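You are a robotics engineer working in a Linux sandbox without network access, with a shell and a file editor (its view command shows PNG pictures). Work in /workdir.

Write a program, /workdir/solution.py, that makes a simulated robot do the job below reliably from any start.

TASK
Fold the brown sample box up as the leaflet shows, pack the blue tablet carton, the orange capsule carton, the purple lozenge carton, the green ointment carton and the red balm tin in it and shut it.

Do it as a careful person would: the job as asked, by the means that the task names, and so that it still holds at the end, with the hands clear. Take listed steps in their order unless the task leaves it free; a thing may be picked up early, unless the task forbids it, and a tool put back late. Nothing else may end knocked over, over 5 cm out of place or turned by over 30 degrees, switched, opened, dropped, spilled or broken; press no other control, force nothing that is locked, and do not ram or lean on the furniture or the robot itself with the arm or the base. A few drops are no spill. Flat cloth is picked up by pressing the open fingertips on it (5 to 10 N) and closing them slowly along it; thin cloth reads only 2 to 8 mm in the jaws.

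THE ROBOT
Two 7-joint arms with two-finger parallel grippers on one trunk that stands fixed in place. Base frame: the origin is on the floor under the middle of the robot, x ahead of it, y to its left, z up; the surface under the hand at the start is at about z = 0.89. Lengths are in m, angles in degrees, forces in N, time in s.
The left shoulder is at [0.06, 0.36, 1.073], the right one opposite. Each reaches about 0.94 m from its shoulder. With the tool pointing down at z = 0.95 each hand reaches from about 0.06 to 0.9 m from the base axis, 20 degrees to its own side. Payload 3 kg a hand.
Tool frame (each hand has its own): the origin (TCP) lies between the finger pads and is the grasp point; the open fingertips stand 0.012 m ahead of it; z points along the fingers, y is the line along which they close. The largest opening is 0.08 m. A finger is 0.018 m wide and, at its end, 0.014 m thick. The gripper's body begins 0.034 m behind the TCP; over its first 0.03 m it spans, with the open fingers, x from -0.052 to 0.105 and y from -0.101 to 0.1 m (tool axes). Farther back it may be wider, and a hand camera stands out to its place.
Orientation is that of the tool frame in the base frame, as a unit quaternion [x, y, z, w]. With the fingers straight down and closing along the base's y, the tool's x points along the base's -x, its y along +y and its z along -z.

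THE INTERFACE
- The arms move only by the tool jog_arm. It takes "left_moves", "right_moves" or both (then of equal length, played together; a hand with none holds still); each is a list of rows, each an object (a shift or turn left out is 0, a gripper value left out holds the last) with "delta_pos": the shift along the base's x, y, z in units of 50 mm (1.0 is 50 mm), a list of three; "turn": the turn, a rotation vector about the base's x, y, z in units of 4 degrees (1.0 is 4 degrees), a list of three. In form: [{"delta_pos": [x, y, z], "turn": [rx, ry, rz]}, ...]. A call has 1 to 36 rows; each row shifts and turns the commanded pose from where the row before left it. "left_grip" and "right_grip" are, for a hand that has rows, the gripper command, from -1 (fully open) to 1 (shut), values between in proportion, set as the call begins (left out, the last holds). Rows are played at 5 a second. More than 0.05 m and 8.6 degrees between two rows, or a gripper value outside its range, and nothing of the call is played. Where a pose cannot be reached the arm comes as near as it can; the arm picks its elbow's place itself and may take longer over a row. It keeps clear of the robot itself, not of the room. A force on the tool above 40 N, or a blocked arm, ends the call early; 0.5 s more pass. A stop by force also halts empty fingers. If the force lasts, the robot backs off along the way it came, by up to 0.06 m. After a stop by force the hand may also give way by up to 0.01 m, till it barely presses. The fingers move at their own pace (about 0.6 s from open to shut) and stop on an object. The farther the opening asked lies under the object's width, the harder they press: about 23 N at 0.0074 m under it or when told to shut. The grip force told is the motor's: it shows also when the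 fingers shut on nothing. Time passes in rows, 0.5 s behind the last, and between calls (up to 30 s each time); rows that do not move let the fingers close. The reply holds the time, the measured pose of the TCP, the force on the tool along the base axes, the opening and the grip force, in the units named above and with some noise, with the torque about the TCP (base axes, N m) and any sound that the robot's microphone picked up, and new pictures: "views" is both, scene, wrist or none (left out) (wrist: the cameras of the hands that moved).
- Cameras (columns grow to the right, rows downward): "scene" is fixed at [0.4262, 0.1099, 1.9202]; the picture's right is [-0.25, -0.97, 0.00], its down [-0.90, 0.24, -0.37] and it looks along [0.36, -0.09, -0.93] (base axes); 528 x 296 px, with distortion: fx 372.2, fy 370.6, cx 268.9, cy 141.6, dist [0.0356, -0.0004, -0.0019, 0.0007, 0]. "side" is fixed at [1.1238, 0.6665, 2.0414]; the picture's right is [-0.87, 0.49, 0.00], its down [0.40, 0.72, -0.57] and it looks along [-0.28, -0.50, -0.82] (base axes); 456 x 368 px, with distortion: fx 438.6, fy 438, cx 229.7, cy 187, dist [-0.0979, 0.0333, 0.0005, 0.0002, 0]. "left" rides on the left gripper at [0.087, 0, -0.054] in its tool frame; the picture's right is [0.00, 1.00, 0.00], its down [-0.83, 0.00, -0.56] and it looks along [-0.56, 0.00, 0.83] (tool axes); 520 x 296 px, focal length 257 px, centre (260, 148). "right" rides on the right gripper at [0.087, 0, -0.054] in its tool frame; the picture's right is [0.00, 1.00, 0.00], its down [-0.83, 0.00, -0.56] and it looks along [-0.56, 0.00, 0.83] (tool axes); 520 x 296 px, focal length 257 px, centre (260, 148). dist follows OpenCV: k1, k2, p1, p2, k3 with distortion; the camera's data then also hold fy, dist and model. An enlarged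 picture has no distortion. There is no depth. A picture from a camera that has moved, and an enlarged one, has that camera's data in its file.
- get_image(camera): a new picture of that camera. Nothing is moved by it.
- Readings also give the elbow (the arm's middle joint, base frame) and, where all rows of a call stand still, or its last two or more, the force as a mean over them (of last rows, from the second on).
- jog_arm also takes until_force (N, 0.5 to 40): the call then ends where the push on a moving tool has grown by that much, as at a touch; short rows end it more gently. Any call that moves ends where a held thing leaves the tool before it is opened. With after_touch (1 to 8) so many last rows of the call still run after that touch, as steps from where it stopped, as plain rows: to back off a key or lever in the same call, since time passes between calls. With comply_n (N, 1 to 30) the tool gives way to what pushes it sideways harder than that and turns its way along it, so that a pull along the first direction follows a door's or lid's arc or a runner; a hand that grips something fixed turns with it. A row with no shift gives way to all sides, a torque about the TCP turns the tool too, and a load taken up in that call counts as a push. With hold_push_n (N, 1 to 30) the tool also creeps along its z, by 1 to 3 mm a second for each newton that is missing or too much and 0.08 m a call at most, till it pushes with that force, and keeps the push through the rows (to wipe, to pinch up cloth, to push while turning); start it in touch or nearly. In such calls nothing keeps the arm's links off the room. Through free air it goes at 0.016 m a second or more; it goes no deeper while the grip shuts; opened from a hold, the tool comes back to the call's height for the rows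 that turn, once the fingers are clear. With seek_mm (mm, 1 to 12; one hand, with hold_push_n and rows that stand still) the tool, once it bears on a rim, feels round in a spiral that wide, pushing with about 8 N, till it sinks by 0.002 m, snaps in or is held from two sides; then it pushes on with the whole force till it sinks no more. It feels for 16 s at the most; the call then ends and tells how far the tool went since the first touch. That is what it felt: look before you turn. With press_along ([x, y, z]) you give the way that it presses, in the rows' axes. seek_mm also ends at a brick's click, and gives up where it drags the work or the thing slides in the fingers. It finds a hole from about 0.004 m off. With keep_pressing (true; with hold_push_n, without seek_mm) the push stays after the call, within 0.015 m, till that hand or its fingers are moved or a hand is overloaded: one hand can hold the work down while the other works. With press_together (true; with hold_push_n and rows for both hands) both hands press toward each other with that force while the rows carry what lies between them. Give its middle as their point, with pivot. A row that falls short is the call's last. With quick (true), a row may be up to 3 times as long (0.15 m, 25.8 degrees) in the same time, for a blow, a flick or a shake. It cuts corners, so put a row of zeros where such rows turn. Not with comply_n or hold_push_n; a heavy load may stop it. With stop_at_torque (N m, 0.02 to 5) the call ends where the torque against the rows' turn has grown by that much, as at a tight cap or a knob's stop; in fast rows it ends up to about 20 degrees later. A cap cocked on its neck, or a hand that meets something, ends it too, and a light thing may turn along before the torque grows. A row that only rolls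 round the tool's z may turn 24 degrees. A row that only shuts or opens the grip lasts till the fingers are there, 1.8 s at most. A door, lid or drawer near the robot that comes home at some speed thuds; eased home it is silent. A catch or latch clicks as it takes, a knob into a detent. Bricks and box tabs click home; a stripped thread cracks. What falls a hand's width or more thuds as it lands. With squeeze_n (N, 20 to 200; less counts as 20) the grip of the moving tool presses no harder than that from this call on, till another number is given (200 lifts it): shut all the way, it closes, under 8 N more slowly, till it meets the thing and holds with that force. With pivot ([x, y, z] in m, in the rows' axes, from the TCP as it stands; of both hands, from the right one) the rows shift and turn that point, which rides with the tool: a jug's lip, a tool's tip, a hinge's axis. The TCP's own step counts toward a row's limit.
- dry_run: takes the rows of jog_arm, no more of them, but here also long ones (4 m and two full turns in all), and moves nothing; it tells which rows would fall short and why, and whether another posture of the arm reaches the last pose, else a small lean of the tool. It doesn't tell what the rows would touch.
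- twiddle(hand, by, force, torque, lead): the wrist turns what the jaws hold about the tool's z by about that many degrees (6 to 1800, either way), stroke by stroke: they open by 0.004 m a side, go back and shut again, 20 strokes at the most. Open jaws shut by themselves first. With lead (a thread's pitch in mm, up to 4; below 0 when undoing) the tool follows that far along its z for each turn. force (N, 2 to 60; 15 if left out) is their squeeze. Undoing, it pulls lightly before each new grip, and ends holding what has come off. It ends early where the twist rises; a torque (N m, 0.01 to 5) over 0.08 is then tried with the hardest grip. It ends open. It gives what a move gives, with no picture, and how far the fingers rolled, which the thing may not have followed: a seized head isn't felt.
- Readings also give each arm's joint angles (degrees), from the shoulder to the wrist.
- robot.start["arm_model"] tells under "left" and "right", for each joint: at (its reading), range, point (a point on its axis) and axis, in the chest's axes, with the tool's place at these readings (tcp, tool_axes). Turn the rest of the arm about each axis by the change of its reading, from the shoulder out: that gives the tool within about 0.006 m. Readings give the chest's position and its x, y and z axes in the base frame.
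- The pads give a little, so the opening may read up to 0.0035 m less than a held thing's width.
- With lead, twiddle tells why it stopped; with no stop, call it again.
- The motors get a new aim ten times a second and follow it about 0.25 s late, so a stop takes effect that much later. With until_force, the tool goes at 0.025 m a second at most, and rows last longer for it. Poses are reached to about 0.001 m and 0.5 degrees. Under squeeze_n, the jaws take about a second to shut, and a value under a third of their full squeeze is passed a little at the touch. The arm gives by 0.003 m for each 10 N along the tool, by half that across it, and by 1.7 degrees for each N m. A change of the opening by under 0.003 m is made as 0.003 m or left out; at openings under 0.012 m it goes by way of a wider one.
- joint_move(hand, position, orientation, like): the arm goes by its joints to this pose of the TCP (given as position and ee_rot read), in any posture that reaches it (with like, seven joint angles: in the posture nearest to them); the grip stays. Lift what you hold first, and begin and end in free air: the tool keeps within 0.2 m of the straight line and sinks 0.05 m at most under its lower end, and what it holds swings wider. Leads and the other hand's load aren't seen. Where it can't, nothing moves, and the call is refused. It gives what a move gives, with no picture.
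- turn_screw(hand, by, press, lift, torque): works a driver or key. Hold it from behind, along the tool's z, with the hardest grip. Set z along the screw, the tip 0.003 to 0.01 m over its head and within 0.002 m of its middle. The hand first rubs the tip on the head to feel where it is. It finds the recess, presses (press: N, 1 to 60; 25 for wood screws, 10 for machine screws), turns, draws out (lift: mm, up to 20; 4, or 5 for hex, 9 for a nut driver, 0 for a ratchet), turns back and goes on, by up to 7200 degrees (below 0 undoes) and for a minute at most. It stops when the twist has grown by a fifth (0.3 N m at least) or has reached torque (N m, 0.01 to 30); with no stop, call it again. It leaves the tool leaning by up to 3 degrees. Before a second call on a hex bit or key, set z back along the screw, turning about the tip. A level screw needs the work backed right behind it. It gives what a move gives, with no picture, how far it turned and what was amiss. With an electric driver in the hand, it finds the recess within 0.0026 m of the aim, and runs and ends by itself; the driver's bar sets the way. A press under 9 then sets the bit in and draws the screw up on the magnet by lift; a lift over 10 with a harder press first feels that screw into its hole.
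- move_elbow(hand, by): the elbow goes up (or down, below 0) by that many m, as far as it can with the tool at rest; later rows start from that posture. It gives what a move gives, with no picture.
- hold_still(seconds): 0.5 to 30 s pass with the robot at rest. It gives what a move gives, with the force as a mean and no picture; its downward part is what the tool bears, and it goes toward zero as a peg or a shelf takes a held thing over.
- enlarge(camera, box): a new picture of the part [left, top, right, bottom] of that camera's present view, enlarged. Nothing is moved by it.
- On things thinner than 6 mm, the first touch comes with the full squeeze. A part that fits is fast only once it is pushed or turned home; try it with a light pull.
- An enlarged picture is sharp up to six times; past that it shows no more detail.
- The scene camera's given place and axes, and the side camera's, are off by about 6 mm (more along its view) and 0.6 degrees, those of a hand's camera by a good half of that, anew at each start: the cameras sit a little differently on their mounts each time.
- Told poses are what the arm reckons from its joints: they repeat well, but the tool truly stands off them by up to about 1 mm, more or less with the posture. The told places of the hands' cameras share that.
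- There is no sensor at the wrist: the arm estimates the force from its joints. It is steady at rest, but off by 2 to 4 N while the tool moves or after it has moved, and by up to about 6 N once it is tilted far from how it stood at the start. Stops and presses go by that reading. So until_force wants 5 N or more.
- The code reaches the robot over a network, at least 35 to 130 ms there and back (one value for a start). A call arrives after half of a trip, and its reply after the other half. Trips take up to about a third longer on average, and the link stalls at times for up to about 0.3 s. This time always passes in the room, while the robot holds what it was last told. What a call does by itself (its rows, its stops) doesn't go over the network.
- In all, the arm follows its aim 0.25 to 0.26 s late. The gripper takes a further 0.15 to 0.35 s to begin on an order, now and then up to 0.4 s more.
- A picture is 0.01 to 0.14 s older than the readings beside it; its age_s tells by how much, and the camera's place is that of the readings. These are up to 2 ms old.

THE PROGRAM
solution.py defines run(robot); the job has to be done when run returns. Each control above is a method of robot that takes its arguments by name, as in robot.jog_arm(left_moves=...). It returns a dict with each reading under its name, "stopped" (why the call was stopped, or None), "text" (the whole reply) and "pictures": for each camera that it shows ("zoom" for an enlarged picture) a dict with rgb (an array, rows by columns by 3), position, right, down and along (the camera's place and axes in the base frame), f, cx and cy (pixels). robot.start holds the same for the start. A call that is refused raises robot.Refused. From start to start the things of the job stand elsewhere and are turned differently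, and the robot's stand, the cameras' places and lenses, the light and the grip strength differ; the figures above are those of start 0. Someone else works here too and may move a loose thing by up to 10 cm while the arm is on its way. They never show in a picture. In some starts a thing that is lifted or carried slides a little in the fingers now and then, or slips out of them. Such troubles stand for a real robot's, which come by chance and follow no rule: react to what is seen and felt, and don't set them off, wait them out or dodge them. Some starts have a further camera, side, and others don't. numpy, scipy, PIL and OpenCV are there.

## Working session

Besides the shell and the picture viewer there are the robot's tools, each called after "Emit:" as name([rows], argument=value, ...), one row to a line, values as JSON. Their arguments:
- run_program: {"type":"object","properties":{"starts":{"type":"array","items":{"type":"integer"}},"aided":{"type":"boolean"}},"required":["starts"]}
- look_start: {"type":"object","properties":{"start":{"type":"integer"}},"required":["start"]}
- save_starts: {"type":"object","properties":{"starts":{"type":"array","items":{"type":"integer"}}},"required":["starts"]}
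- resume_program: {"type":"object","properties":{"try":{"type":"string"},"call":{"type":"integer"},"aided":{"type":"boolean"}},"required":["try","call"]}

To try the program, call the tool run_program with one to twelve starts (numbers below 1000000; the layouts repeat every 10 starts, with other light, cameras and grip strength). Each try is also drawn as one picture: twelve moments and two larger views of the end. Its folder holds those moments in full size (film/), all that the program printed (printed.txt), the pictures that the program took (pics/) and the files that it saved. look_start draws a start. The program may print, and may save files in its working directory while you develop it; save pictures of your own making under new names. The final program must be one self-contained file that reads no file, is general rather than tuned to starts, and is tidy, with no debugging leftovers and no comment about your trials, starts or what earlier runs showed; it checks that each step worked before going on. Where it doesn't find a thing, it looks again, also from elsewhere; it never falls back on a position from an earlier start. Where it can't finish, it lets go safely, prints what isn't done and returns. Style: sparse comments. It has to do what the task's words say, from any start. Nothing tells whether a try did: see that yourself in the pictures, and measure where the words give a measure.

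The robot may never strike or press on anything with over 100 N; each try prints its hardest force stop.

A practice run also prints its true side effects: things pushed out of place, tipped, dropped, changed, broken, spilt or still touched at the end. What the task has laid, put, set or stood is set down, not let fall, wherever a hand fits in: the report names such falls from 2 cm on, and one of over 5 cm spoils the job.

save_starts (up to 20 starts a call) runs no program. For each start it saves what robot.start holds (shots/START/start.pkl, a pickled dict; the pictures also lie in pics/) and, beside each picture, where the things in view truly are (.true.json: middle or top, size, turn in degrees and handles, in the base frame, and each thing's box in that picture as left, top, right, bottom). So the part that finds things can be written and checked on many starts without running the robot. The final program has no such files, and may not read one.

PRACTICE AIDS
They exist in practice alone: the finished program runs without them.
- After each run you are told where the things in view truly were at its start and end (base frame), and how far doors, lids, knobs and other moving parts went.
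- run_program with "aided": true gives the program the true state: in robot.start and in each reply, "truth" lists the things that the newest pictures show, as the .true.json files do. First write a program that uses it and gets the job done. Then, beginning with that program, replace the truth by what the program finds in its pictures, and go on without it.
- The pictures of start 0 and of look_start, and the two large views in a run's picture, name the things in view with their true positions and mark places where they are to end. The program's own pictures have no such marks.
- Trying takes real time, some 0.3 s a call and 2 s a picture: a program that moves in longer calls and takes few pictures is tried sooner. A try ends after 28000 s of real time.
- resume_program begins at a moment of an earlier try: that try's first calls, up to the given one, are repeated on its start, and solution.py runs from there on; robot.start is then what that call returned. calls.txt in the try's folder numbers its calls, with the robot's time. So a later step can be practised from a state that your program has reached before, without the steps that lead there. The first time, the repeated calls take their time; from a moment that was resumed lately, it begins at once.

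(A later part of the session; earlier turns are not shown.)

```bash
cd /workdir; ls; wc -l src/*; cat dev/b.sh; cat dev/r4.py; cat src/10_rig.py
```

```text
dev
pics
runs
shots
solution.py
src
start0
view
  197 src/10_rig.py
  254 src/20_sight.py
   83 src/30_samples.py
  134 src/40_look.py
  363 src/50_fold.py
  142 src/60_pack.py
   15 src/70_run.py
   71 src/aid.py
 1259 total
#!/bin/bash
# dev build: src/[0-9]*.py + aid + run file
cd /workdir; cat src/[0-9]*.py src/aid.py dev/$1 > solution.py; python3 -c "import ast;ast.parse(open('solution.py').read())"
TRIES=2
"""Fold the sample box, pack the five samples and shut it.

Box frame (mm): origin on the table under the middle of the base, v toward the
lid, u along the lid's hinge (away from the robot), w up.
"""
import itertools
import re

import cv2
import numpy as np
from scipy import ndimage, optimize
from scipy.spatial.transform import Rotation

TABLE = 0.89
HANDS = ('left', 'right')
SIDE = {'left': 1, 'right': -1}
U, V, W = np.eye(3)


class Trouble(Exception):
    pass


class Slipped(Trouble):
    pass


def sin(a):
    return np.sin(np.radians(a))


def cos(a):
    return np.cos(np.radians(a))


def unit(v):
    v = np.asarray(v, float)
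    return v / np.linalg.norm(v)


def turn(axis, angle):
    return Rotation.from_rotvec(unit(axis) * np.radians(angle)).as_matrix()


def aim(z, x):
    """Tool axes with the fingers along z and the camera toward x."""
    z = unit(z)
    x = unit(x - z * (z @ x))
    return np.column_stack([x, np.cross(z, x), z])


def other(hand):
    return 'left' if hand == 'right' else 'right'


class Place:
    """A frame that lies on the table."""

    def __init__(self, x, y, yaw):
        self.origin = np.array([x, y, TABLE])
        self.yaw = yaw
        self.axes = turn(W, yaw)

    def point(self, p):
        return self.origin + np.asarray(p, float) @ self.axes.T / 1000

    def local(self, p):
        return (np.asarray(p) - self.origin) @ self.axes * 1000

    def near(self, place, distance, angle):
        return np.linalg.norm(place.origin - self.origin) * 1000 < distance and abs(place.yaw - self.yaw) < angle

    def tip(self, p, R):
        """The tool pose that puts the middle of the fingertips at p."""
        return self.point(p - 12 * R[:, 2]), self.axes @ R


class Rig:
    """The two arms, moved along lists of poses."""

    def __init__(self, robot):
        self.robot = robot
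        self.state = robot.start
        self.clicks = 0
        self.goal = {h: self.pose(h) for h in HANDS}

    def pose(self, hand):
        return (np.array(self.state[hand + '_position']),
                Rotation.from_quat(self.state[hand + '_ee_rot']).as_matrix())

    def force(self, hand):
        return np.array(self.state[hand + '_contact_force'])

    def opening(self, hand):
        return self.state[hand + '_opening'] * 1000

    def stretch(self, hand, pose):
        """How far the wrist is from the shoulder at that pose; 0.719 is the most."""
        p, R = pose
        start = self.robot.start
        arm = (p - 0.207 * R[:, 2] - start['chest position'] - start['arm_model'][hand]['point'][0]) @ R
        return np.hypot(np.hypot(*arm[:2]) - 0.088, arm[2])

    def steps(self, hand, path, step, swing):
        p, R = self.goal[hand]
        poses = []
        for q, Q in path:
            spin = Rotation.from_matrix(Q @ R.T).as_rotvec()
            n = int(np.ceil(max(np.linalg.norm(q - p) * 1000 / step, np.degrees(np.linalg.norm(spin)) / swing, 1e-6)))
            poses += [(p + (q - p) * f, Rotation.from_rotvec(spin * f).as_matrix() @ R)
                      for f in np.arange(1, n + 1) / n]
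            p, R = q, Q
        return poses

    def rows(self, hand, poses):
        return [{'delta_pos': ((q - p) / 0.05).tolist(),
                 'turn': (Rotation.from_matrix(Q @ R.T).as_rotvec(degrees=True) / 4).tolist()}
                for (p, R), (q, Q) in zip([self.goal[hand]] + poses, poses)]

    def go(self, paths, grips=None, step=40, swing=8, holding=False, **options):
        """Play the paths together. Openings and steps are in mm. Tells whether a touch ended it."""
        for h, gap in (grips or {}).items():
            options[h + '_grip'] = float(np.clip(1 - gap / 40, -1, 1))
        todo = {h: self.steps(h, path, step, swing) for h, path in paths.items()}
        while any(todo.values()):
            count = min(36, max(map(len, todo.values())))
            part = {h: (poses + paths[h][-1:] * count)[:count] for h, poses in todo.items()}
            self.state = self.robot.jog_arm(**{h + '_moves': self.rows(h, p) for h, p in part.items()}, **options)
            self.clicks += ' '.join(re.findall(r'heard:.*', self.state['text'])).count('click')
            stopped = self.state['stopped']
            if not stopped:
                self.goal.update({h: p[-1] for h, p in part.items()})
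                todo = {h: poses[count:] for h, poses in todo.items()}
                continue
            self.sync(*HANDS)
            if 'as was asked' in stopped:
                return True
            if 'left the tool' not in stopped:
                raise Trouble(stopped)
            if holding:
                raise Slipped(stopped)
            row = re.search(r'row (\d+)', stopped)
            done = int(row.group(1)) - 1 if row else count - 1
            todo = {h: self.steps(h, poses[done:] or paths[h][-1:], step, swing) for h, poses in todo.items()}
        return False

    def move(self, hand, path, gap=None, **options):
        return self.go({hand: path}, None if gap is None else {hand: gap}, **options)

    def grip(self, hand, gap, force=200):
        self.move(hand, [self.goal[hand]], gap, squeeze_n=force)
        return self.opening(hand)

    def wait(self, seconds):
        self.state = self.robot.hold_still(seconds=seconds)

    def straighten(self, hand):
        """The elbow drifts as the wrist turns; bring it back without changing the tool's pose."""
        if abs(self.state[hand + '_joint angles'][0]) > 20:
            self.state = self.robot.joint_move(hand=hand, position=self.state[hand + '_position'],
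                                               orientation=self.state[hand + '_ee_rot'], like=[0, 5, -5, 114, 59, 80, 61])
            self.sync(hand)

    def sync(self, *hands):
        self.goal.update({h: self.pose(h) for h in hands})

    def shifted(self, hand, by):
        p, R = self.goal[hand]
        return p + np.asarray(by) / 1000, R

    def route(self, hand, pose, clear):
        """Up to the height `clear`, across, and down; the wrist turns the way that its joint allows."""
        def split(R):
            axis = np.cross(-W, R[:, 2])
            lean = axis / max(np.linalg.norm(axis), 1e-9) * np.arccos(np.clip(-R[2, 2], -1, 1))
            x = Rotation.from_rotvec(-lean).apply(R[:, 0])
            return lean, (np.degrees(np.arctan2(-SIDE[hand] * x[1], x[0])) - 65) % 360 + 65

        (p, R), (q, Q) = self.goal[hand], pose
        (lean0, twist0), (lean1, twist1) = split(R), split(Q)
        a = np.array([*p[:2], max(p[2], TABLE + clear / 1000)])
        b = np.array([*q[:2], max(q[2], TABLE + clear / 1000)])
        n = int(max(np.linalg.norm(b - a) / 0.038,
                    (abs(twist1 - twist0) + np.degrees(np.linalg.norm(lean1 - lean0))) / 7.8)) + 1
        path = [(a, R)]
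        for f in np.linspace(0, 1, n + 1)[1:]:
            twist = twist0 + (twist1 - twist0) * f
            upright = aim(-W, np.array([cos(twist), -SIDE[hand] * sin(twist), 0]))
            path.append((a + (b - a) * f, Rotation.from_rotvec(lean0 + (lean1 - lean0) * f).as_matrix() @ upright))
        return path + [pose]

    def travel(self, poses, grips=None, clear=100):
        """Through free air, at one height or at one for each hand. Tells whether they got there."""
        self.go({h: self.route(h, pose, clear[h] if isinstance(clear, dict) else clear) for h, pose in poses.items()}, grips)
        self.sync(*poses)
        return all(np.linalg.norm(self.goal[h][0] - p) < 0.006 for h, (p, _) in poses.items())
```

```bash
cd /workdir; cat src/20_sight.py src/30_samples.py
```

```text
# ------------------------------------------------------------------ pictures

# Middle hue, its tolerance and the least saturation.
COLOURS = {'brown': (35, 19, 0.14), 'blue': (220, 20, 0.10), 'orange': (23, 8.5, 0.19),
           'purple': (265, 22, 0.09), 'green': (138, 35, 0.08), 'red': (3, 12, 0.17)}


def contours(mask, gap):
    mask = cv2.morphologyEx(mask.astype(np.uint8), cv2.MORPH_CLOSE, cv2.getStructuringElement(cv2.MORPH_ELLIPSE, (gap, gap)))
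    return cv2.findContours(mask, cv2.RETR_EXTERNAL, cv2.CHAIN_APPROX_NONE)[0]


def solid(mask):
    return cv2.drawContours(np.zeros(mask.shape, np.uint8), contours(mask, 9), -1, 1, -1)


def edge_distance(mask):
    """Pixels to the mask's edge, below 0 inside."""
    return cv2.distanceTransform(1 - mask, cv2.DIST_L2, 5) - cv2.distanceTransform(mask, cv2.DIST_L2, 5) + mask - 0.5


def read(image, pixels, outside=0):
    return ndimage.map_coordinates(image, pixels.T[::-1], order=1, cval=outside, output=float)


def prism(outline, low, high, first=0):
    """Corners and faces (top, bottom, then the sides) of an upright prism."""
    outline = np.array(outline, float)
    if cv2.contourArea(outline.astype(np.float32), True) < 0:
        outline = outline[::-1]
    n = len(outline)
    corners = np.array([[*p, w] for w in (high, low) for p in outline])
    faces = [range(n), range(2 * n - 1, n - 1, -1)] + [(i, i + n, (i + 1) % n + n, (i + 1) % n) for i in range(n)]
    return corners, [np.array(face) + first for face in faces]


class Camera:
    """A hand's camera, with its white balance and the error of its mount (mm and degrees)."""

    def __init__(self):
        self.white = None
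        self.error = np.zeros(6)

    def balanced(self, rgb):
        if self.white is None:
            pixels = rgb[::3, ::3].reshape(-1, 3) + 1.0
            pixels = pixels[pixels.sum(1) > 0.5 * np.percentile(pixels.sum(1), 90)]
            tint = pixels / pixels.mean(1, keepdims=True)
            warmth = tint[:, 0] - tint[:, 2]
            self.white = np.median(tint[warmth < np.percentile(warmth, 10) + 0.1], 0)
        return (rgb / self.white / 255).astype(np.float32)


class View:
    """A picture from a hand's camera, at twice its size."""

    def __init__(self, camera, picture, opening):
        self.camera = camera
        self.position = np.array(picture['position'])
        self.axes = np.column_stack([picture[k] for k in ('right', 'down', 'along')])
        self.f, self.centre = 2 * picture['f'], 2 * np.array([picture['cx'], picture['cy']]) - 0.5
        self.image = cv2.GaussianBlur(cv2.resize(camera.balanced(picture['rgb']), None, fx=2, fy=2), (0, 0), 1.2)
        self.hue, saturation, self.value = cv2.split(cv2.cvtColor(self.image, cv2.COLOR_RGB2HSV))
        self.saturation = saturation * self.value / (self.value + 0.15)
        rows, columns = np.indices(self.hue.shape)
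        self.valid = np.zeros(self.hue.shape, np.uint8)
        self.valid[6:-6, 6:-6] = ((rows < 420) | (abs(columns - self.centre[0]) < 2.3 * opening - 28))[6:-6, 6:-6]

    def mask(self, colour, strictness=1):
        hue, tolerance, least = COLOURS[colour]
        return solid((abs((self.hue - hue + 180) % 360 - 180) < tolerance) & (self.saturation > least * strictness))

    def frame(self, error=None):
        error = self.camera.error if error is None else error
        return self.position + self.axes @ error[:3] / 1000, self.axes @ Rotation.from_rotvec(error[3:], degrees=True).as_matrix()

    def project(self, points, error=None):
        position, axes = self.frame(error)
        d = (points - position) @ axes
        return self.centre + self.f * d[:, :2] / np.maximum(d[:, 2:], 0.01)

    def on_plane(self, pixels, height):
        position, axes = self.frame()
        rays = np.column_stack([(pixels - self.centre) / self.f, np.ones(len(pixels))]) @ axes.T
        return position + rays * (TABLE + height / 1000 - position[2]) / np.minimum(rays[:, 2:], -0.05)


def facing(faces, pixels):
    return [face for face in faces if cv2.contourArea(pixels[face].astype(np.float32), True) < 0]


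def draw(faces, pixels, shape):
    mask = np.zeros(shape, np.uint8)
    for face in facing(faces, pixels):
        cv2.fillPoly(mask, [np.round(pixels[face] * 8).astype(np.int32)], 1, shift=3)
    return solid(mask)


def outline(faces, pixels, view):
    """Points on the model's silhouette, as weights of its corners, and how far off its edge each is."""
    edges = np.array(sorted({tuple(sorted(edge)) for face in facing(faces, pixels) for edge in zip(face, np.roll(face, 1))}))
    counts = np.minimum(np.linalg.norm(pixels[edges[:, 0]] - pixels[edges[:, 1]], axis=1) // 8, 150).astype(int)
    a, b = np.repeat(edges, counts, 0).T
    f = np.concatenate([(np.arange(n) + 0.5) / n for n in counts])
    points = pixels[a] + (pixels[b] - pixels[a]) * f[:, None]
    depth = read(edge_distance(draw(faces, pixels, view.valid.shape)), points)
    keep = np.flatnonzero((depth > -2) & (read(view.valid, points) > 0.99))
    weights = np.zeros((len(keep), len(pixels)))
    weights[range(len(keep)), a[keep]] = 1 - f[keep]
    weights[range(len(keep)), b[keep]] = f[keep]
    return weights, depth[keep]


def fit(views, masks, faces, project, guess, spread, scales=(24, 16, 10, 6, 4, 3, 2, 2)):
    """Lay a model's silhouette on the masks' edges. Gives its parameters and the misses in pixels."""
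    distances = [edge_distance(mask) for mask in masks]
    guess, spread = np.append(guess, 0.0), np.append(spread, 1.0)
    free, p = np.flatnonzero(spread), guess.copy()

    def misses(q):
        return np.concatenate([read(distance, weights @ pixels, 99) - depth - q[-1] for distance, pixels, (weights, depth)
                               in zip(distances, project(q[:-1]), outlines)])

    for scale in scales:
        outlines = [outline(faces, pixels, view) for view, pixels in zip(views, project(p[:-1]))]
        for _ in range(2):
            miss = misses(p)
            steps = np.diag(spread)[free] * 0.02
            slope = np.array([misses(p + step) - miss for step in steps]) / 0.02
            weight = 0.25 / (1 + (miss / scale) ** 2) ** 2 * (abs(slope).max(0, initial=0) < 1000)
            p[free] -= spread[free] * np.linalg.solve((slope * weight) @ slope.T + np.eye(len(free)),
                                                      (slope * weight) @ miss + (p - guess)[free] / spread[free])
    return p[:-1], misses(p)


def agreement(miss):
    return np.sum(abs(miss) < 3) / max(len(miss), 20)


# ------------------------------------------------------------------ the box

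HALF_U, HALF_V, WALL = 96.5, 74.0, 47.0


def blank():
    """Each panel's parent, its outward direction and distance to its hinge, and its outline when flat."""
    def mirrored(*half):
        return list(half) + [(-u, v) for u, v in half[::-1]]

    panels = {'base': (None, V, 0, mirrored((96.5, -74), (96.5, 74))),
              'front': ('base', -V, 74, mirrored((96.5, -74), (96.5, -121))),
              'top': ('front', -V, 121, mirrored((94.3, -121), (94.3, -128))),
              'inner': ('top', -V, 128, mirrored((92, -128), (92, -172), (69, -172), (67, -175), (36, -175), (34, -172))),
              'back': ('base', V, 74, mirrored((96.5, 74), (96.5, 121))),
              'lid': ('back', V, 121, mirrored((92.9, 121), (92.9, 259))),
              'flap': ('lid', V, 259, mirrored((87.4, 259), (75.4, 298)))}
    side = (96.5, -70.5), (143, -70.5), (143, 70.5), (96.5, 70.5)
    wing = (92, 125), (104, 132), (115, 142.7), (125, 158.8), (130.8, 170.6), (130.8, 237.3), (92, 252.8)
    for s, name in ((-1, 'near'), (1, 'far')):
        panels[name + ' side'] = 'base', s * U, 96.5, [(s * u, v) for u, v in side]
        panels[name + ' wing'] = 'lid', s * U, 92, [(s * u, v) for u, v in wing]
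        for e, end, tip in ((-1, 'front', 129.7), (1, 'back', 125)):
            ear = (99, 70.5), (141.2, 70.5), (141.2, tip - 19.7), (131.4, tip), (99, tip)
            panels[f'{name} {end} ear'] = name + ' side', e * V, 70.5, [(s * u, e * v) for u, v in ear]
    return panels


class Box(Place):
    """Where the box lies and how far each panel is folded."""

    PANELS = blank()
    FLAT, FACES = {}, []
    for name, panel in PANELS.items():
        FLAT[name], faces = prism(panel[3], 0, 3, sum(map(len, FLAT.values())))
        FACES += faces

    def __init__(self, x, y, yaw, angles=()):
        super().__init__(x, y, yaw)
        self.angles = {**dict.fromkeys(self.PANELS, 0.0), **dict(angles)}

    def at(self, place):
        return Box(*place.origin[:2], place.yaw, self.angles)

    def holds(self, place):
        return all(abs(self.local(place.origin)[:2]) < (HALF_U, HALF_V))

    def corners(self):
        frames = {None: (np.eye(3), np.zeros(3))}
        for name, (parent, out, distance, _) in self.PANELS.items():
            R, shift = frames[parent]
            tilt = np.outer(W, out) - np.outer(out, W)
            Q = np.eye(3) + sin(self.angles[name]) * tilt + (1 - cos(self.angles[name])) * tilt @ tilt
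            hinge = distance * out + 1.5 * W
            frames[name] = R @ Q, shift + R @ (hinge - Q @ hinge)
        return self.point(np.vstack([flat @ frames[name][0].T + frames[name][1] for name, flat in self.FLAT.items()]))

    def searched(self, views, reach=0.14):
        """The best match on a coarse map of the table, within reach of this place."""
        cell, half, n = 0.005, 66, 66 + int(reach / 0.005)
        grid = np.array([(x, y, 0) for y in range(-n, n + 1) for x in range(-n, n + 1)]) * cell + self.origin
        maps = [read((2.0 * view.mask('brown') - 1) * view.valid, view.project(grid)).reshape(2 * n + 1, -1).astype(np.float32)
                for view in views]
        found = []
        for yaw in self.yaw + np.arange(-44, 45, 4):
            corners, score = Box(*self.origin[:2], yaw, self.angles).corners(), 0
            for view, seen in zip(views, maps):
                shadow = (view.on_plane(view.project(corners), 0) - self.origin)[:, :2] / cell + half
                stencil = np.zeros((2 * half + 1,) * 2, np.float32)
                for face in self.FACES:
                    cv2.fillPoly(stencil, [np.round(shadow[face]).astype(np.int32)], 1)
                score = score + cv2.matchTemplate(seen, stencil, cv2.TM_CCORR)
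            _, best, _, where = cv2.minMaxLoc(score)
            found.append((best, *(self.origin[:2] + (np.array(where) - n + half) * cell), yaw))
        return Box(*max(found)[1:], self.angles)

    def fitted(self, views, hinges=(), cameras=()):
        """The place, those hinges and those cameras' errors, refined. Also gives the share of the edge that agrees."""
        def unpack(p):
            return Box(*p[:3], {**self.angles, **dict(zip(hinges, p[3:]))}), dict(zip(cameras, p[3 + len(hinges):].reshape(-1, 6)))

        def project(p):
            box, errors = unpack(p)
            corners = box.corners()
            return [view.project(corners, errors.get(view.camera)) for view in views]

        p, miss = fit(views, [view.mask('brown') for view in views], self.FACES, project,
                      [*self.origin[:2], self.yaw, *(self.angles[name] for name in hinges)] + [0] * 6 * len(cameras),
                      [0.02, 0.02, 5] + [4] * len(hinges) + [3, 3, 5, 0.4, 0.4, 0.4] * len(cameras))
        box, errors = unpack(p)
        for camera, error in errors.items():
            camera.error = error
        return box, agreement(miss)

    def scanned(self, views, hinge):
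        """With that hinge at the angle that explains the pictures best, or left as it is if they don't tell."""
        masks = [view.mask('brown') for view in views]

        def wrong(box):
            corners = box.corners()
            return sum(np.count_nonzero((draw(self.FACES, view.project(corners), mask.shape) ^ mask) & view.valid)
                       for view, mask in zip(views, masks))

        others = [Box(*self.origin[:2], self.yaw, {**self.angles, hinge: angle}) for angle in range(0, 121, 8)]
        return min([self] + others, key=lambda box: wrong(box) + 150 * (box is not self))

    def overhang(self, view):
        """For points along the expected silhouette, how many mm of card lie beyond them."""
        corners = self.corners()
        pixels = view.project(corners)
        weights, _ = outline(self.FACES, pixels, view)
        depth = (weights @ corners - view.position) @ view.axes[:, 2]
        return -read(edge_distance(view.mask('brown')), weights @ pixels) * depth * 1000 / view.f


# ------------------------------------------------------------------ the samples

SMALL = 16, 10, 6, 4, 3, 2


class Sample:
    """It is held `grasp` from its middle, lowered at the first spot, set down at the second, pushed to the third."""

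    def __init__(self, name, size, hand, grasp, *spots):
        self.name, self.size, self.hand, self.grasp = name, np.array(size, float), hand, grasp
        self.spots = [np.array([*spot, 3.0]) for spot in spots]
        self.colour, self.round = name.split()[0], size[0] == size[1]
        self.place, self.level, self.seen = None, 4.0, False
        a, b, height = self.size / (2, 2, 1)
        if self.round:
            self.corners, self.faces = prism([(a * cos(t), b * sin(t)) for t in range(0, 360, 20)], 0, height)
        else:
            # Only a band of a carton's top is coloured.
            corners, faces = prism([(-a, -b), (a, -b), (a, b), (-a, b)], 0, height)
            self.corners = np.vstack([corners, [(-a, -0.2 * b, height), (a, -0.2 * b, height)]])
            self.faces = [np.array([8, 9, 2, 3])] + faces[3:]

    def patches(self, view, mask):
        """Middle and direction of each patch of its colour that is about its size."""
        length, width, height = self.size
        for contour in contours(mask, 31):
            points = view.on_plane(contour[:, 0], self.level + (0 if self.round else height - 2))[:, :2] * 1000
            middle, sides, yaw = cv2.minAreaRect(points.astype(np.float32))
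            if len(contour) > 50 and 0.6 * length < max(sides) < length + 45 and 8 < min(sides) < width + 35:
                if self.round:
                    away = unit(middle - view.position[:2] * 1000)
                    middle = middle + away * (width / 2 + min((points - middle) @ away))
                yield *np.divide(middle, 1000), yaw + 90 * (sides[0] < sides[1])

    def lettering(self, view, place):
        """How plainly dark print shows where the white stripe should be."""
        length, width, height = self.size
        line = [(u, v * width, self.level + height) for v in (-0.34, -0.3, -0.26) for u in np.linspace(-0.2, 0.2, 40) * length]
        pixels = view.project(place.point(line))
        value = read(view.value * (view.saturation < 0.12), pixels).reshape(3, -1)
        return np.mean(ndimage.grey_closing(value, (1, 13)) - value) / view.value.mean() * np.mean(value > 0) ** 2

    def centred(self, view, place):
        """Moved along its length to where both ends of the top lie on steps in colour."""
        length, width, height = self.size
        along = np.arange(-length / 2 - 14, length / 2 + 14.1, 0.5)
        steps = 0
        for v in (-0.45, -0.16, -0.04, 0.45):
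            pixels = view.project(place.point([(u, v * width, self.level + height) for u in along]))
            colours = np.array([read(channel, pixels, np.nan) for channel in cv2.split(view.image)])
            steps = steps + np.linalg.norm(ndimage.gaussian_filter1d(np.log(colours + 0.1), 1.6, order=1), axis=0) ** 0.7
        both = steps[:57] * steps[-57:]
        shift = 0 if np.isnan(both[18:39]).any() else np.nanargmax(both) / 2 - 14
        return Place(*place.point(shift * U)[:2], place.yaw)

    def sightings(self, view):
        """A score, about 1 at best, and a place for each way that it might lie."""
        def project(p):
            return [view.project(Place(*p).point(self.corners + self.level * W))]

        handy = 30 if self.hand == 'left' else -90
        for mask in (view.mask(self.colour), view.mask(self.colour, 2.3)):
            for x, y, yaw in self.patches(view, mask):
                if self.round:
                    p, miss = fit([view], [mask], self.faces, project, [x, y, handy], [0.01, 0.01, 0], SMALL)
                    yield 0.3 + agreement(miss / 2), Place(*p)
                    continue
                # Sides that lie in shadow are missing from the mask.
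                for faces, turned in itertools.product((self.faces, self.faces[:1]), (yaw, yaw + 180)):
                    p, miss = fit([view], [mask], faces, project, [x, y, turned], [0.01, 0.01, 10], SMALL)
                    place = self.centred(view, Place(*p))
                    yield (agreement(miss) + 3 * min(self.lettering(view, place), 0.1) - 0.2,
                           Place(*place.origin[:2], (place.yaw - handy + 90) % 180 + handy - 90))


def samples():
    return [Sample('blue tablet carton', (72, 42, 19), 'right', 0, (-36, 22), (-42, 29), (-62, 29)),
            Sample('orange capsule carton', (72, 42, 19), 'right', 0, (36, 22), (42, 29), (62, 29)),
            Sample('purple lozenge carton', (66, 38, 18), 'left', 22, (6, 1), (20, 1), (20, 32)),
            Sample('green ointment carton', (95, 27, 20), 'left', 30, (-20, 8), (-22, 8), (-22, 8)),
            Sample('red balm tin', (47, 47, 19), 'right', 0, (38, -36), (38, -33), (38, -33))]
```

```bash
cd /workdir; cat src/40_look.py src/50_fold.py
```

```text
# ------------------------------------------------------------------ looking

TRIES = 4
FARTHEST = {'left': 1.1, 'right': 0.92}
SEARCH = {'left': [(0.93, 0.22), (0.75, 0.48), (0.78, 0.2), (0.8, 0.0), (0.93, 0.4)],
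          'right': [(0.73, -0.32), (0.66, -0.3), (0.7, -0.05), (0.85, -0.25), (0.72, -0.5)]}


def leaning(hand, lean, camera=1):
    """Fingers tilted toward the box from the hand's own side, closing along u, camera on top (1) or below (-1)."""
    return aim(-SIDE[hand] * sin(lean) * V - cos(lean) * W, -SIDE[hand] * camera * V)


class Looking:
    """Keeps track of the box and the samples with the hands' cameras."""

    def __init__(self, robot):
        self.rig = Rig(robot)
        self.cameras = {hand: Camera() for hand in HANDS}
        self.box = Box(0.68, 0, 0)
        self.views = []

    def view(self, hand):
        return View(self.cameras[hand], self.rig.robot.get_image(camera=hand)['pictures'][hand], self.rig.opening(hand))

    def views_from(self, poses):
        self.rig.travel(poses, dict.fromkeys(poses, 80), self.clearance(160))
        return [self.view(hand) for hand in poses]

    def clearance(self, least=100):
        """Heights to travel at; only the left hand has the lid in its way."""
        return {'left': max((self.box.corners()[:, 2].max() - TABLE) * 1000 + 55, least), 'right': least}

    def settle(self, box, hinges):
        folded = [name for name, angle in box.angles.items() if angle > 0 or name in hinges]
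        for _ in range(2 if hinges else 1):
            for hinge in hinges:
                box = box.scanned(self.views, hinge)
            box, agreed = box.fitted(self.views, folded)
        return agreed, box

    def look(self, *hinges):
        """Find the box from both its ends, and how far those hinges are folded."""
        for shift in (0 * U, 0 * U, 40 * U + 70 * V, -20 * U - 70 * V):
            before = self.box
            self.views = self.views_from({h: (np.minimum(before.point(shift + [0, 62 + 260 * SIDE[h], 230]), [0.74, 1, 2]),
                                              leaning(h, 58)) for h in HANDS})
            agreed, box = self.settle(before, hinges)
            if agreed < 0.85:
                agreed, box = max((agreed, box), self.settle(before.searched(self.views).fitted(self.views)[0], hinges),
                                  key=lambda found: found[0])
            if agreed > 0.55:
                self.box = box
            if agreed > 0.7 and box.near(before, 60, 25):
                for hand in HANDS:
                    self.rig.straighten(hand)
                return
        raise Trouble('the box is not to be seen in any shape that I know')

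    def calibrate(self):
        """Work out how the cameras sit on their mounts, from four pictures of the flat blank."""
        for _ in range(TRIES):
            try:
                self.look()
            except Trouble:
                pass
            views = self.views + self.views_from({h: (np.minimum(self.box.point([-20, 62 + 170 * SIDE[h], 170]), [0.7, 1, 2]),
                                                      aim(-W, -U)) for h in HANDS})
            self.box, agreed = self.box.fitted(views, cameras=list(self.cameras.values()))
            if agreed > 0.8:
                return
            for camera in self.cameras.values():
                camera.error = np.zeros(6)
        raise Trouble('the flat box is not to be seen')

    def confirm(self, *hands):
        beyond = np.concatenate([self.box.overhang(self.view(hand)) for hand in hands])
        if len(beyond) > 20 and (np.mean(beyond > 7) > 0.25 or np.mean(abs(beyond) < 7) < 0.15):
            raise Trouble('the box is not where it was')

    def approach(self, poses, grips, clear=100):
        if not self.rig.travel(poses, grips, clear):
            raise Trouble('the box is out of reach')
        self.confirm(*poses)

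    def sight(self, item, views, where=lambda place: True):
        """Tells whether the sample shows in those views, and notes its place."""
        found = [(score, place) for view in views for score, place in item.sightings(view)
                 if where(place) and place.origin[0] < FARTHEST[item.hand]]
        score, place = max(found, key=lambda found: found[0], default=(0, None))
        if score < 0.5:
            return False
        level = 3 if self.box.holds(place) else 2 if item.place and not place.near(item.place, 25, 360) else item.level
        item.place, item.level = place, level
        return True

    def find(self, item):
        for x, y in ([item.place.origin[:2]] if item.place else []) + SEARCH[item.hand]:
            pose = np.array([np.clip(x - 0.14, 0.45, 0.78), y, TABLE + 0.235]), aim(sin(10) * U - cos(10) * W, -U)
            views = self.views_from({item.hand: pose})
            if self.sight(item, views):
                return views
        raise Trouble(f'the {item.name} is not to be seen')

    def back_off(self):
        """Open what is pinched and draw both hands back the way that their fingers point."""
        rig = self.rig
        for hand in HANDS:
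            for _ in range(3):
                try:
                    if rig.opening(hand) > 1.5:
                        rig.move(hand, [rig.shifted(hand, 2 * W)] * 4, rig.opening(hand) + 10)
                    if rig.goal[hand][0][2] < TABLE + 0.2:
                        rig.move(hand, [rig.shifted(hand, 4 * W - 10 * rig.goal[hand][1][:, 2]),
                                        rig.shifted(hand, 15 * W - 70 * rig.goal[hand][1][:, 2])], step=10)
                    break
                except Trouble:
                    continue

    def repeat(self, step, done, *hinges):
        """Do the step and look, until it has worked."""
        for _ in range(TRIES):
            if done():
                return
            try:
                step()
            except Trouble as trouble:
                print('Trying again:', trouble)
                self.back_off()
            self.look(*hinges)
        if not done():
            raise Trouble(f'it did not work in {TRIES} tries')


# ------------------------------------------------------------------ folding

WORK = Place(0.62, 0.04, 0)
LID_WORK = Place(0.625, -0.08, 0)


def lid_axes(angle):
    """The lid's hinge, its direction and its outward normal when it has been pushed up by that angle."""
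    back = min(angle * 0.92, 90)
    hinge = HALF_V * V + 1.5 * W + WALL * (cos(back) * V + sin(back) * W)
    return hinge, cos(angle) * V + sin(angle) * W, sin(angle) * V - cos(angle) * W


class Folding(Looking):
    def pressing(self, hand, pose, depth):
        """The pose pushed into the table; the arm gives outward under load, which is offset here."""
        p, R = pose
        outward = unit([p[0] - 0.06, p[1] - 0.36 * SIDE[hand], 0])
        return p - (W * depth + outward * 0.15 * max(depth, 0)) / 1000, R

    def press(self, hand, pose_at, force):
        """Press with about that force. Gives the depth that it took."""
        rig = self.rig
        rig.move(hand, [pose_at(-6)], step=20)
        free = rig.force(hand)[2]
        rig.move(hand, [pose_at(9)], step=5)
        depth = np.clip(9 * force / max(rig.force(hand)[2] - free, 1), 9, 16)
        rig.move(hand, [pose_at(depth)], step=5)
        return depth

    def hold(self, spot, hand, pose, gap):
        """Bring the hand to its pose and pin the card down with the other one's fingertips."""
        helper, (u, v, R) = other(hand), spot

        def pinning(depth):
            return self.pressing(helper, self.box.tip(np.array([u, v, 2 + 9 * abs(R[2, 0])]), R), depth)

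        self.approach({hand: pose, helper: pinning(-40)}, {hand: gap, helper: 0})
        self.press(helper, pinning, 25)

    def let_go(self, hand):
        self.rig.move(hand, [self.rig.shifted(hand, 12 * W)], step=8)
        self.rig.move(hand, [self.rig.shifted(hand, 25 * W - 60 * self.rig.goal[hand][1][:, 2])])

    def pinch(self, hand, thickness):
        if abs(self.rig.grip(hand, 0) - thickness) > 0.4 * thickness + 0.6:
            raise Trouble('the wall is not between the fingers')

    def release(self, hand):
        self.rig.grip(hand, 30)
        self.rig.move(hand, [self.rig.shifted(hand, 60 * W)], step=20)

    def slide(self, place):
        """Slide the box there by a wall that stands."""
        if self.box.angles['front'] > 80:
            held, thickness = (np.array([0, -70.5, 25]), aim(-W, -U)), 9.3
        else:
            held, thickness = (np.array([-HALF_U, -10, 25]), aim(-W, -V)), 2.7
        self.approach({'right': self.box.tip(held[0] + 45 * W, held[1])}, {'right': 38}, self.clearance())
        self.rig.move('right', [self.box.tip(*held)], step=20)
        self.pinch('right', thickness)
        self.rig.move('right', [place.tip(*held)], step=11, swing=2)
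        self.box = self.box.at(place)
        self.release('right')

    def bring(self, place):
        self.repeat(lambda: self.slide(place), lambda: self.box.near(place, 25, 8))

    def fold_panel(self, name, hand, at, camera, over, spot):
        """Lift a flat panel by its edge, fold it over to the angle `over` and let the crease set."""
        rig, box = self.rig, self.box
        _, out, distance, _ = box.PANELS[name]
        length = WALL if 'side' in name else 40
        hinge = out * distance + at * abs(np.cross(out, W))
        heel_at = length + 4 - 80

        def rolled(roll):
            return aim(sin(roll) * out - cos(roll) * W, camera)

        def across(roll):
            return cos(roll) * out + sin(roll) * W

        def heel(roll, gap, depth):
            mid = hinge + out * heel_at + W * (3 + max(0, 12 * sin(roll))) + across(roll) * gap / 2
            return self.pressing(hand, box.tip(mid, rolled(roll + 0.5 * (depth > 5))), depth)

        def toe(s, w, roll=-3):
            return box.tip(hinge + out * s + W * w - across(roll) * 40, rolled(roll))

        def face(angle, r):
            return np.array([r * cos(angle) + 1.5 * sin(angle), 1.5 + r * sin(angle) - 1.5 * cos(angle)])

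        def span(angle):
            roll = 0
            for _ in range(12):
                d = face(angle, length) - [heel_at, 3 + max(0, 12 * sin(roll))]
                roll = np.degrees(np.arctan2(d[1], d[0])) - 0.25
            return roll, np.linalg.norm(d)

        passes = (7, 4.2, 37), (15, 10, 82)
        if box.angles[name] > 15:
            self.hold(spot, hand, toe(length + 7, length + 12), 80)
            passes = passes[1:]
        else:
            # One finger presses inside the crease, the other grips the cut edge, and the hand rolls.
            self.hold(spot, hand, heel(-1.8, 80, -30), 80)
            press = self.press(hand, lambda depth: heel(-1.8, 80, depth), 21)
            rig.move(hand, [heel(-1.8, 74, press)], 62, squeeze_n=20)
            gap = rig.grip(hand, 62, 20) + 1
            error = (box.local(rig.pose(hand)[0]) - hinge) @ out + gap / 2 - length
            if gap < 64.5 or abs(error) > 6:
                raise Trouble(f'the edge of the {name} is not where it was seen')
            felt = hinge + out * error
            hinge, heel_at = hinge + out * (heel_at + 37 + gap / 2 - length), length - gap
            roll, gap = span(25)
            rig.move(hand, [heel(*span(a), press) for a in range(5, 26, 5)], gap - 7)
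            rig.move(hand, [heel(roll, gap, 4), heel(roll, gap, -4)], step=6)
            rig.move(hand, [heel(roll, 76, -4)] * 2, 80)
            hinge = felt
            rig.sync(hand)
        # The edge now stands clear of the table, and the pad carries it on round.
        for start, below, stop in passes:
            rig.move(hand, [toe(length + 7, 14), toe(length + 6, face(start, length)[1] - below)], step=12)
            rig.move(hand, [toe(*face(a, length) - [3, below]) for a in np.arange(start, stop + 1, 5)], step=5)
        rig.move(hand, [toe(*face(a, length - 12)) for a in np.linspace(90, over, 10)], step=5)
        rig.wait(10)
        rig.move(hand, [toe(*face(a, length - 12)) for a in np.linspace(over, 80, 6)]
                 + [toe(length / 2, length - 10), toe(length / 2, length + 25)], step=15)
        box.angles[name] = 0.61 * over - 6
        self.let_go(other(hand))

    def crease(self, name, least, *how):
        self.repeat(lambda: self.fold_panel(name, *how), lambda: self.box.angles[name] > least, name)

    def fold_sides(self):
        self.crease('near side', 70, 'right', 30, -V, 148, (25, 108, leaning('left', 25, -1)))
        self.bring(WORK)
        self.crease('far side', 70, 'left', -30, V, 148, (-25, -108, leaning('right', 25, -1)))

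    def turn_ears(self, hand, ears):
        rig, box, end = self.rig, self.box, SIDE[hand]

        def swung(ear, angle, w=22):
            side = -1 if 'near' in ear else 1
            along = cos(angle) * end * V - sin(angle) * side * U
            return box.tip(np.array([side * HALF_U, end * 70.5, w]) + 41 * along, aim(-W, along))

        ears = [ear for ear in ears if box.angles[ear] < 75]
        self.hold((0, -end * 163 + 11, leaning(other(hand), 45)), hand, swung(ears[0], 0, 80), 44)
        for ear in ears:
            start = np.clip(box.angles[ear], 0, 50)
            rig.travel({hand: swung(ear, start)}, {hand: 44 if start < 5 else 60}, clear=80)
            self.pinch(hand, 2.7)
            box.angles[ear] = max(start, 25)
            rig.move(hand, [swung(ear, a) for a in np.linspace(start, 144, 20)[1:]])
            rig.wait(10)
            if rig.opening(hand) < 1.2:
                raise Trouble(f'the {ear} slipped out')
            rig.move(hand, [swung(ear, a) for a in np.linspace(144, 85, 9)[1:]])
            rig.grip(hand, 20)
            box.angles[ear] = 85
            rig.move(hand, [rig.shifted(hand, 55 * W)], step=20)
        self.let_go(other(hand))

    def fold_ears(self):
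        for hand, end in (('left', 'back'), ('right', 'front')):
            ears = f'near {end} ear', f'far {end} ear'
            self.bring(WORK)
            self.repeat(lambda: self.turn_ears(hand, ears), lambda: min(self.box.angles[ear] for ear in ears) > 75, *ears)

    def roll_front_wall(self):
        """Tip the box to get a finger under the front wall, roll that over the ears and pinch it home."""
        rig, box = self.rig, self.box
        held = aim(-sin(20) * V - cos(20) * W, V)

        def holding(pitch, depth=0):
            R = turn(U, -pitch)
            p = R @ np.array([-HALF_U, 20 - HALF_V, 27]) + HALF_V * V
            return self.pressing('left', box.tip(p, R @ held), depth)

        def low(v):
            return box.tip(np.array([-77, v, 9]), leaning('right', 50))

        def outside(u, wall, top, inner, r):
            p, angle = np.array([u, -HALF_V, 1.5]), 0
            for bend, length in ((wall, WALL), (top, 7), (inner, r)):
                angle += bend
                p = p + length * (sin(angle) * W - cos(angle) * V)
            return p, -sin(angle) * V - cos(angle) * W

        def pushing(angle, off=0):
            past = max(angle - 90, 0)
            p, back = outside(-77, angle - past, 0.75 * past, 0.25 * past, 33)
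            R = leaning('right', 50)
            return box.tip(p + back * (1.5 + off + 9 * abs(back @ R[:, 0])), R)

        def astride(inner_pad):
            return box.tip(np.asarray(inner_pad) - 23 * V, aim(-W, -U))

        def nudging(wall, top, inner, off=0):
            p, back = outside(48, wall, top, inner, 38)
            return astride(p + back * (1.5 + off) - 14 * V)

        self.approach({'left': holding(0, -42), 'right': low(-200)}, {'left': 36, 'right': 0}, clear=80)
        rig.move('left', [holding(0)], step=20)
        self.pinch('left', 2.7)
        rig.move('left', [holding(a) for a in (3, 6, 9)])
        rig.move('right', [low(-164)], step=10)
        rig.go({'left': [holding(a) for a in (6, 3, 0)], 'right': [pushing(a) for a in (13, 17, 22)]})
        rig.move('left', [holding(0, 8)], step=4)
        rig.move('right', [pushing(a) for a in range(25, 201, 5)])
        rig.wait(6)
        rig.move('right', [pushing(a) for a in np.linspace(200, 80, 9)[1:]] + [pushing(80, 35)])
        box.angles.update(front=50, top=54, inner=5)

        rig.travel({'right': nudging(45, 45, 8, 12)}, {'right': 46}, clear=120)
        rig.move('right', [nudging(a, 50, 8) for a in range(45, 91, 5)], step=6)
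        rig.move('right', [nudging(90, 65, 10), astride([48, -41, 52])], step=4)
        box.angles.update(front=51, top=56, inner=52)
        self.lock_tabs()
        box.angles.update(front=90, top=90, inner=90)
        rig.move('left', [holding(0)], step=4)
        rig.go({h: [rig.goal[h]] for h in HANDS}, dict.fromkeys(HANDS, 30), squeeze_n=200)
        rig.go({h: [rig.shifted(h, 70 * W)] for h in HANDS}, step=20)

    def lock_tabs(self):
        """Swing the inner wall down between the fingers, then push it into the slots with a light grip."""
        rig = self.rig

        def astride(gap, w):
            return self.box.tip(np.array([48, gap / 2 - 77 + 1.5 * (gap < 12), w]), aim(-W, -U))

        rig.move('right', [astride(41, 32)], 41, step=4, squeeze_n=200)
        rig.clicks = 0
        for gap, w in ((40, 24), (36, 16), (33, 10.5), (29, 7), (23, 7)):
            rig.move('right', [astride(gap, w)] * 2, gap)
        for push in (14, 16, 18):
            rig.move('right', [astride(16, 7)] * 2, 16, squeeze_n=200)
            rig.move('right', [astride(10, 7)] * 2, 0)
            rig.grip('right', 0, 20)
            rig.move('right', [astride(10, 7 - push)] * 2, step=2)
            rig.move('right', [astride(10, 6)], step=5)
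            if rig.clicks >= 2:
                return
        raise Trouble('the tabs did not click into their slots')

    def seat_front_wall(self):
        def above(depth):
            return self.pressing('right', self.box.tip(np.array([0, -64, 50]), aim(-W, -V)), depth)

        self.approach({'right': above(-20)}, {'right': 70}, clear=80)
        self.rig.move('right', [above(-4), above(15)], step=4)
        self.rig.wait(1)
        self.rig.move('right', [above(-5), above(-40)], step=10)
        self.slide(LID_WORK)

    def fold_front_wall(self):
        self.bring(WORK)
        self.repeat(self.roll_front_wall, lambda: self.box.angles['front'] > 80, 'front')
        self.repeat(self.seat_front_wall, lambda: self.box.near(LID_WORK, 25, 8))

    def crease_lid(self):
        self.crease('flap', 40, 'left', 45, U, 100, (-60, 225, aim(U - W, U)))
        for name, u in (('near wing', 25), ('far wing', -25)):
            self.bring(LID_WORK)
            self.crease(name, 84, 'left', 223, V, 157, (u, 140, leaning('right', 25, -1)))

    def push_lid_up(self):
        """Tip the box to get a finger under the lid, and push the back wall up against the sides."""
        rig, box, u, R = self.rig, self.box, -45, leaning('left', 50)

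        def holding(pitch, depth=0):
            Q = turn(U, pitch)
            return self.pressing('right', box.tip(Q @ np.array([u, 5, 25]) - 75.5 * V, Q @ aim(-W, -U)), depth)

        def low(v):
            return box.tip(np.array([u, v, 10]), R)

        def behind(angle, s):
            hinge, along, out = lid_axes(angle)
            if angle < 40:
                return box.tip(u * U + hinge + 138 * along + 1.5 * out - 9 * R[:, 0] + (138 - s) * R[:, 2], R)
            return box.tip(u * U + hinge + s * along + out * (1.5 + 9 * abs(out @ R[:, 0])), R)

        self.approach({'right': holding(0, -45), 'left': low(305)}, {'right': 36, 'left': 0}, self.clearance())
        rig.move('right', [holding(0)], step=20)
        self.pinch('right', 9.3)
        rig.move('right', [holding(a) for a in (2, 4, 6)])
        rig.move('left', [low(254)], step=10)
        rig.go({'right': [holding(a) for a in (4, 2, 0)], 'left': [behind(a, 132) for a in (9, 11, 13)]})
        rig.move('right', [holding(0, 6)], step=3)
        rig.move('left', [behind(a, np.interp(a, (13, 45), (132, 115))) for a in range(16, 101, 3)])
        rig.wait(7)
        rig.move('left', [behind(a, 115) for a in range(96, 39, -4)])
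        box.angles.update(back=40, lid=9)
        rig.move('left', [rig.shifted('left', 70 * V)])
        rig.travel({'left': (np.array([0.55, 0.4, 1.12]), leaning('left', 30))}, clear=130)
        rig.move('right', [holding(0)], step=3)
        rig.move('right', [WORK.tip(np.array([u, -70.5, 25]), aim(-W, -U))], step=10, swing=2)
        self.box = box.at(WORK)
        self.release('right')

    def raise_lid(self):
        self.bring(LID_WORK)
        self.repeat(self.push_lid_up, lambda: self.box.angles['back'] + self.box.angles['lid'] > 42, 'back', 'lid')

    def tuck_lid_in(self):
        """The left hand cups the lid and backs the box while the right one tucks the flap in."""
        rig, box, R = self.rig, self.box, leaning('right', 62)

        def ahead(v, w):
            """The right fingertips in front of the box, with their upper edge at v, w."""
            return box.tip(np.array([0, v, w]) - 9 * R[:, 0], R)

        def pinning(depth):
            return self.pressing('right', ahead(-70.5 + 18 * cos(62), 50 + 18 * sin(62)), depth)

        def cupping(angle, back=0):
            tilt = np.interp(angle, (60, 155, 165, 180), (52, 27, 27, 17))
            forward = sin(tilt) * W - cos(tilt) * V
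            hinge, along, out = lid_axes(angle)
            p = hinge + np.interp(angle, (70, 145), (115, 70)) * along
            p = p + out * (1.5 + 7 * abs(out @ forward)) - 43 * forward
            heel = (p - 36 * forward) @ V - HALF_V - 1.5
            p = p - along * np.interp(angle, (145, 155), (0, heel)) / min(along @ V, -0.5)
            return box.tip(p + back * V, aim(-sin(tilt) * V - cos(tilt) * W, -U))

        def tucking(lid, flap, give):
            hinge, along, _ = lid_axes(lid)
            _, down, out = lid_axes(lid + flap)
            p = hinge + (138 - give) * along + 1.5 * out
            p = p + 40 * down + 11 * R[:, 0] if lid + flap < 242 else p + 29 * down
            return ahead(*p[1:])

        self.approach({'right': ahead(-110, 90), 'left': cupping(52, back=45)}, {'right': 50, 'left': 72}, clear=130)
        rig.move('right', [pinning(-20)], step=20)
        self.press('right', pinning, 15)
        rig.move('left', [cupping(a) for a in range(51, 151, 3)], step=12)
        box.angles.update(back=60, lid=35)
        rig.wait(5)
        rig.move('right', [pinning(-6)], step=4)
        rig.move('right', [ahead(-110, 78), tucking(156, 53, -20)], step=12)
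        rig.move('left', [cupping(a) for a in range(152, 159, 2)])
        for flap, give in ((53, 0), (55, 4), (65, 5), (75, 5), (85, 5), (95, 5), (105, 5), (110, 5)):
            rig.move('right', [tucking(156.5, flap, give)], step=3)
        rig.go({'left': [cupping(a) for a in (160, 162, 164)],
                'right': [tucking(157.5, 110, 5), tucking(158.5, 109, 5), tucking(159.5, 108, 5)]})
        for a in (167, 170, 173):
            rig.move('left', [cupping(a)], step=2)
        for _ in range(3):
            rig.move('right', [rig.shifted('right', -5 * V)], step=2)
        rig.move('right', [ahead(-130, 80)], step=8)
        rig.move('left', [cupping(a) for a in (177, 180)], step=3)
        rig.wait(10)
        box.angles.update(back=88, lid=92, flap=88)
        rig.grip('left', 80)
        self.let_go('left')

    def shut_lid(self):
        self.bring(WORK)
        self.repeat(self.tuck_lid_in, lambda: self.box.angles['back'] + self.box.angles['lid'] > 174, 'back', 'lid', 'flap')
```

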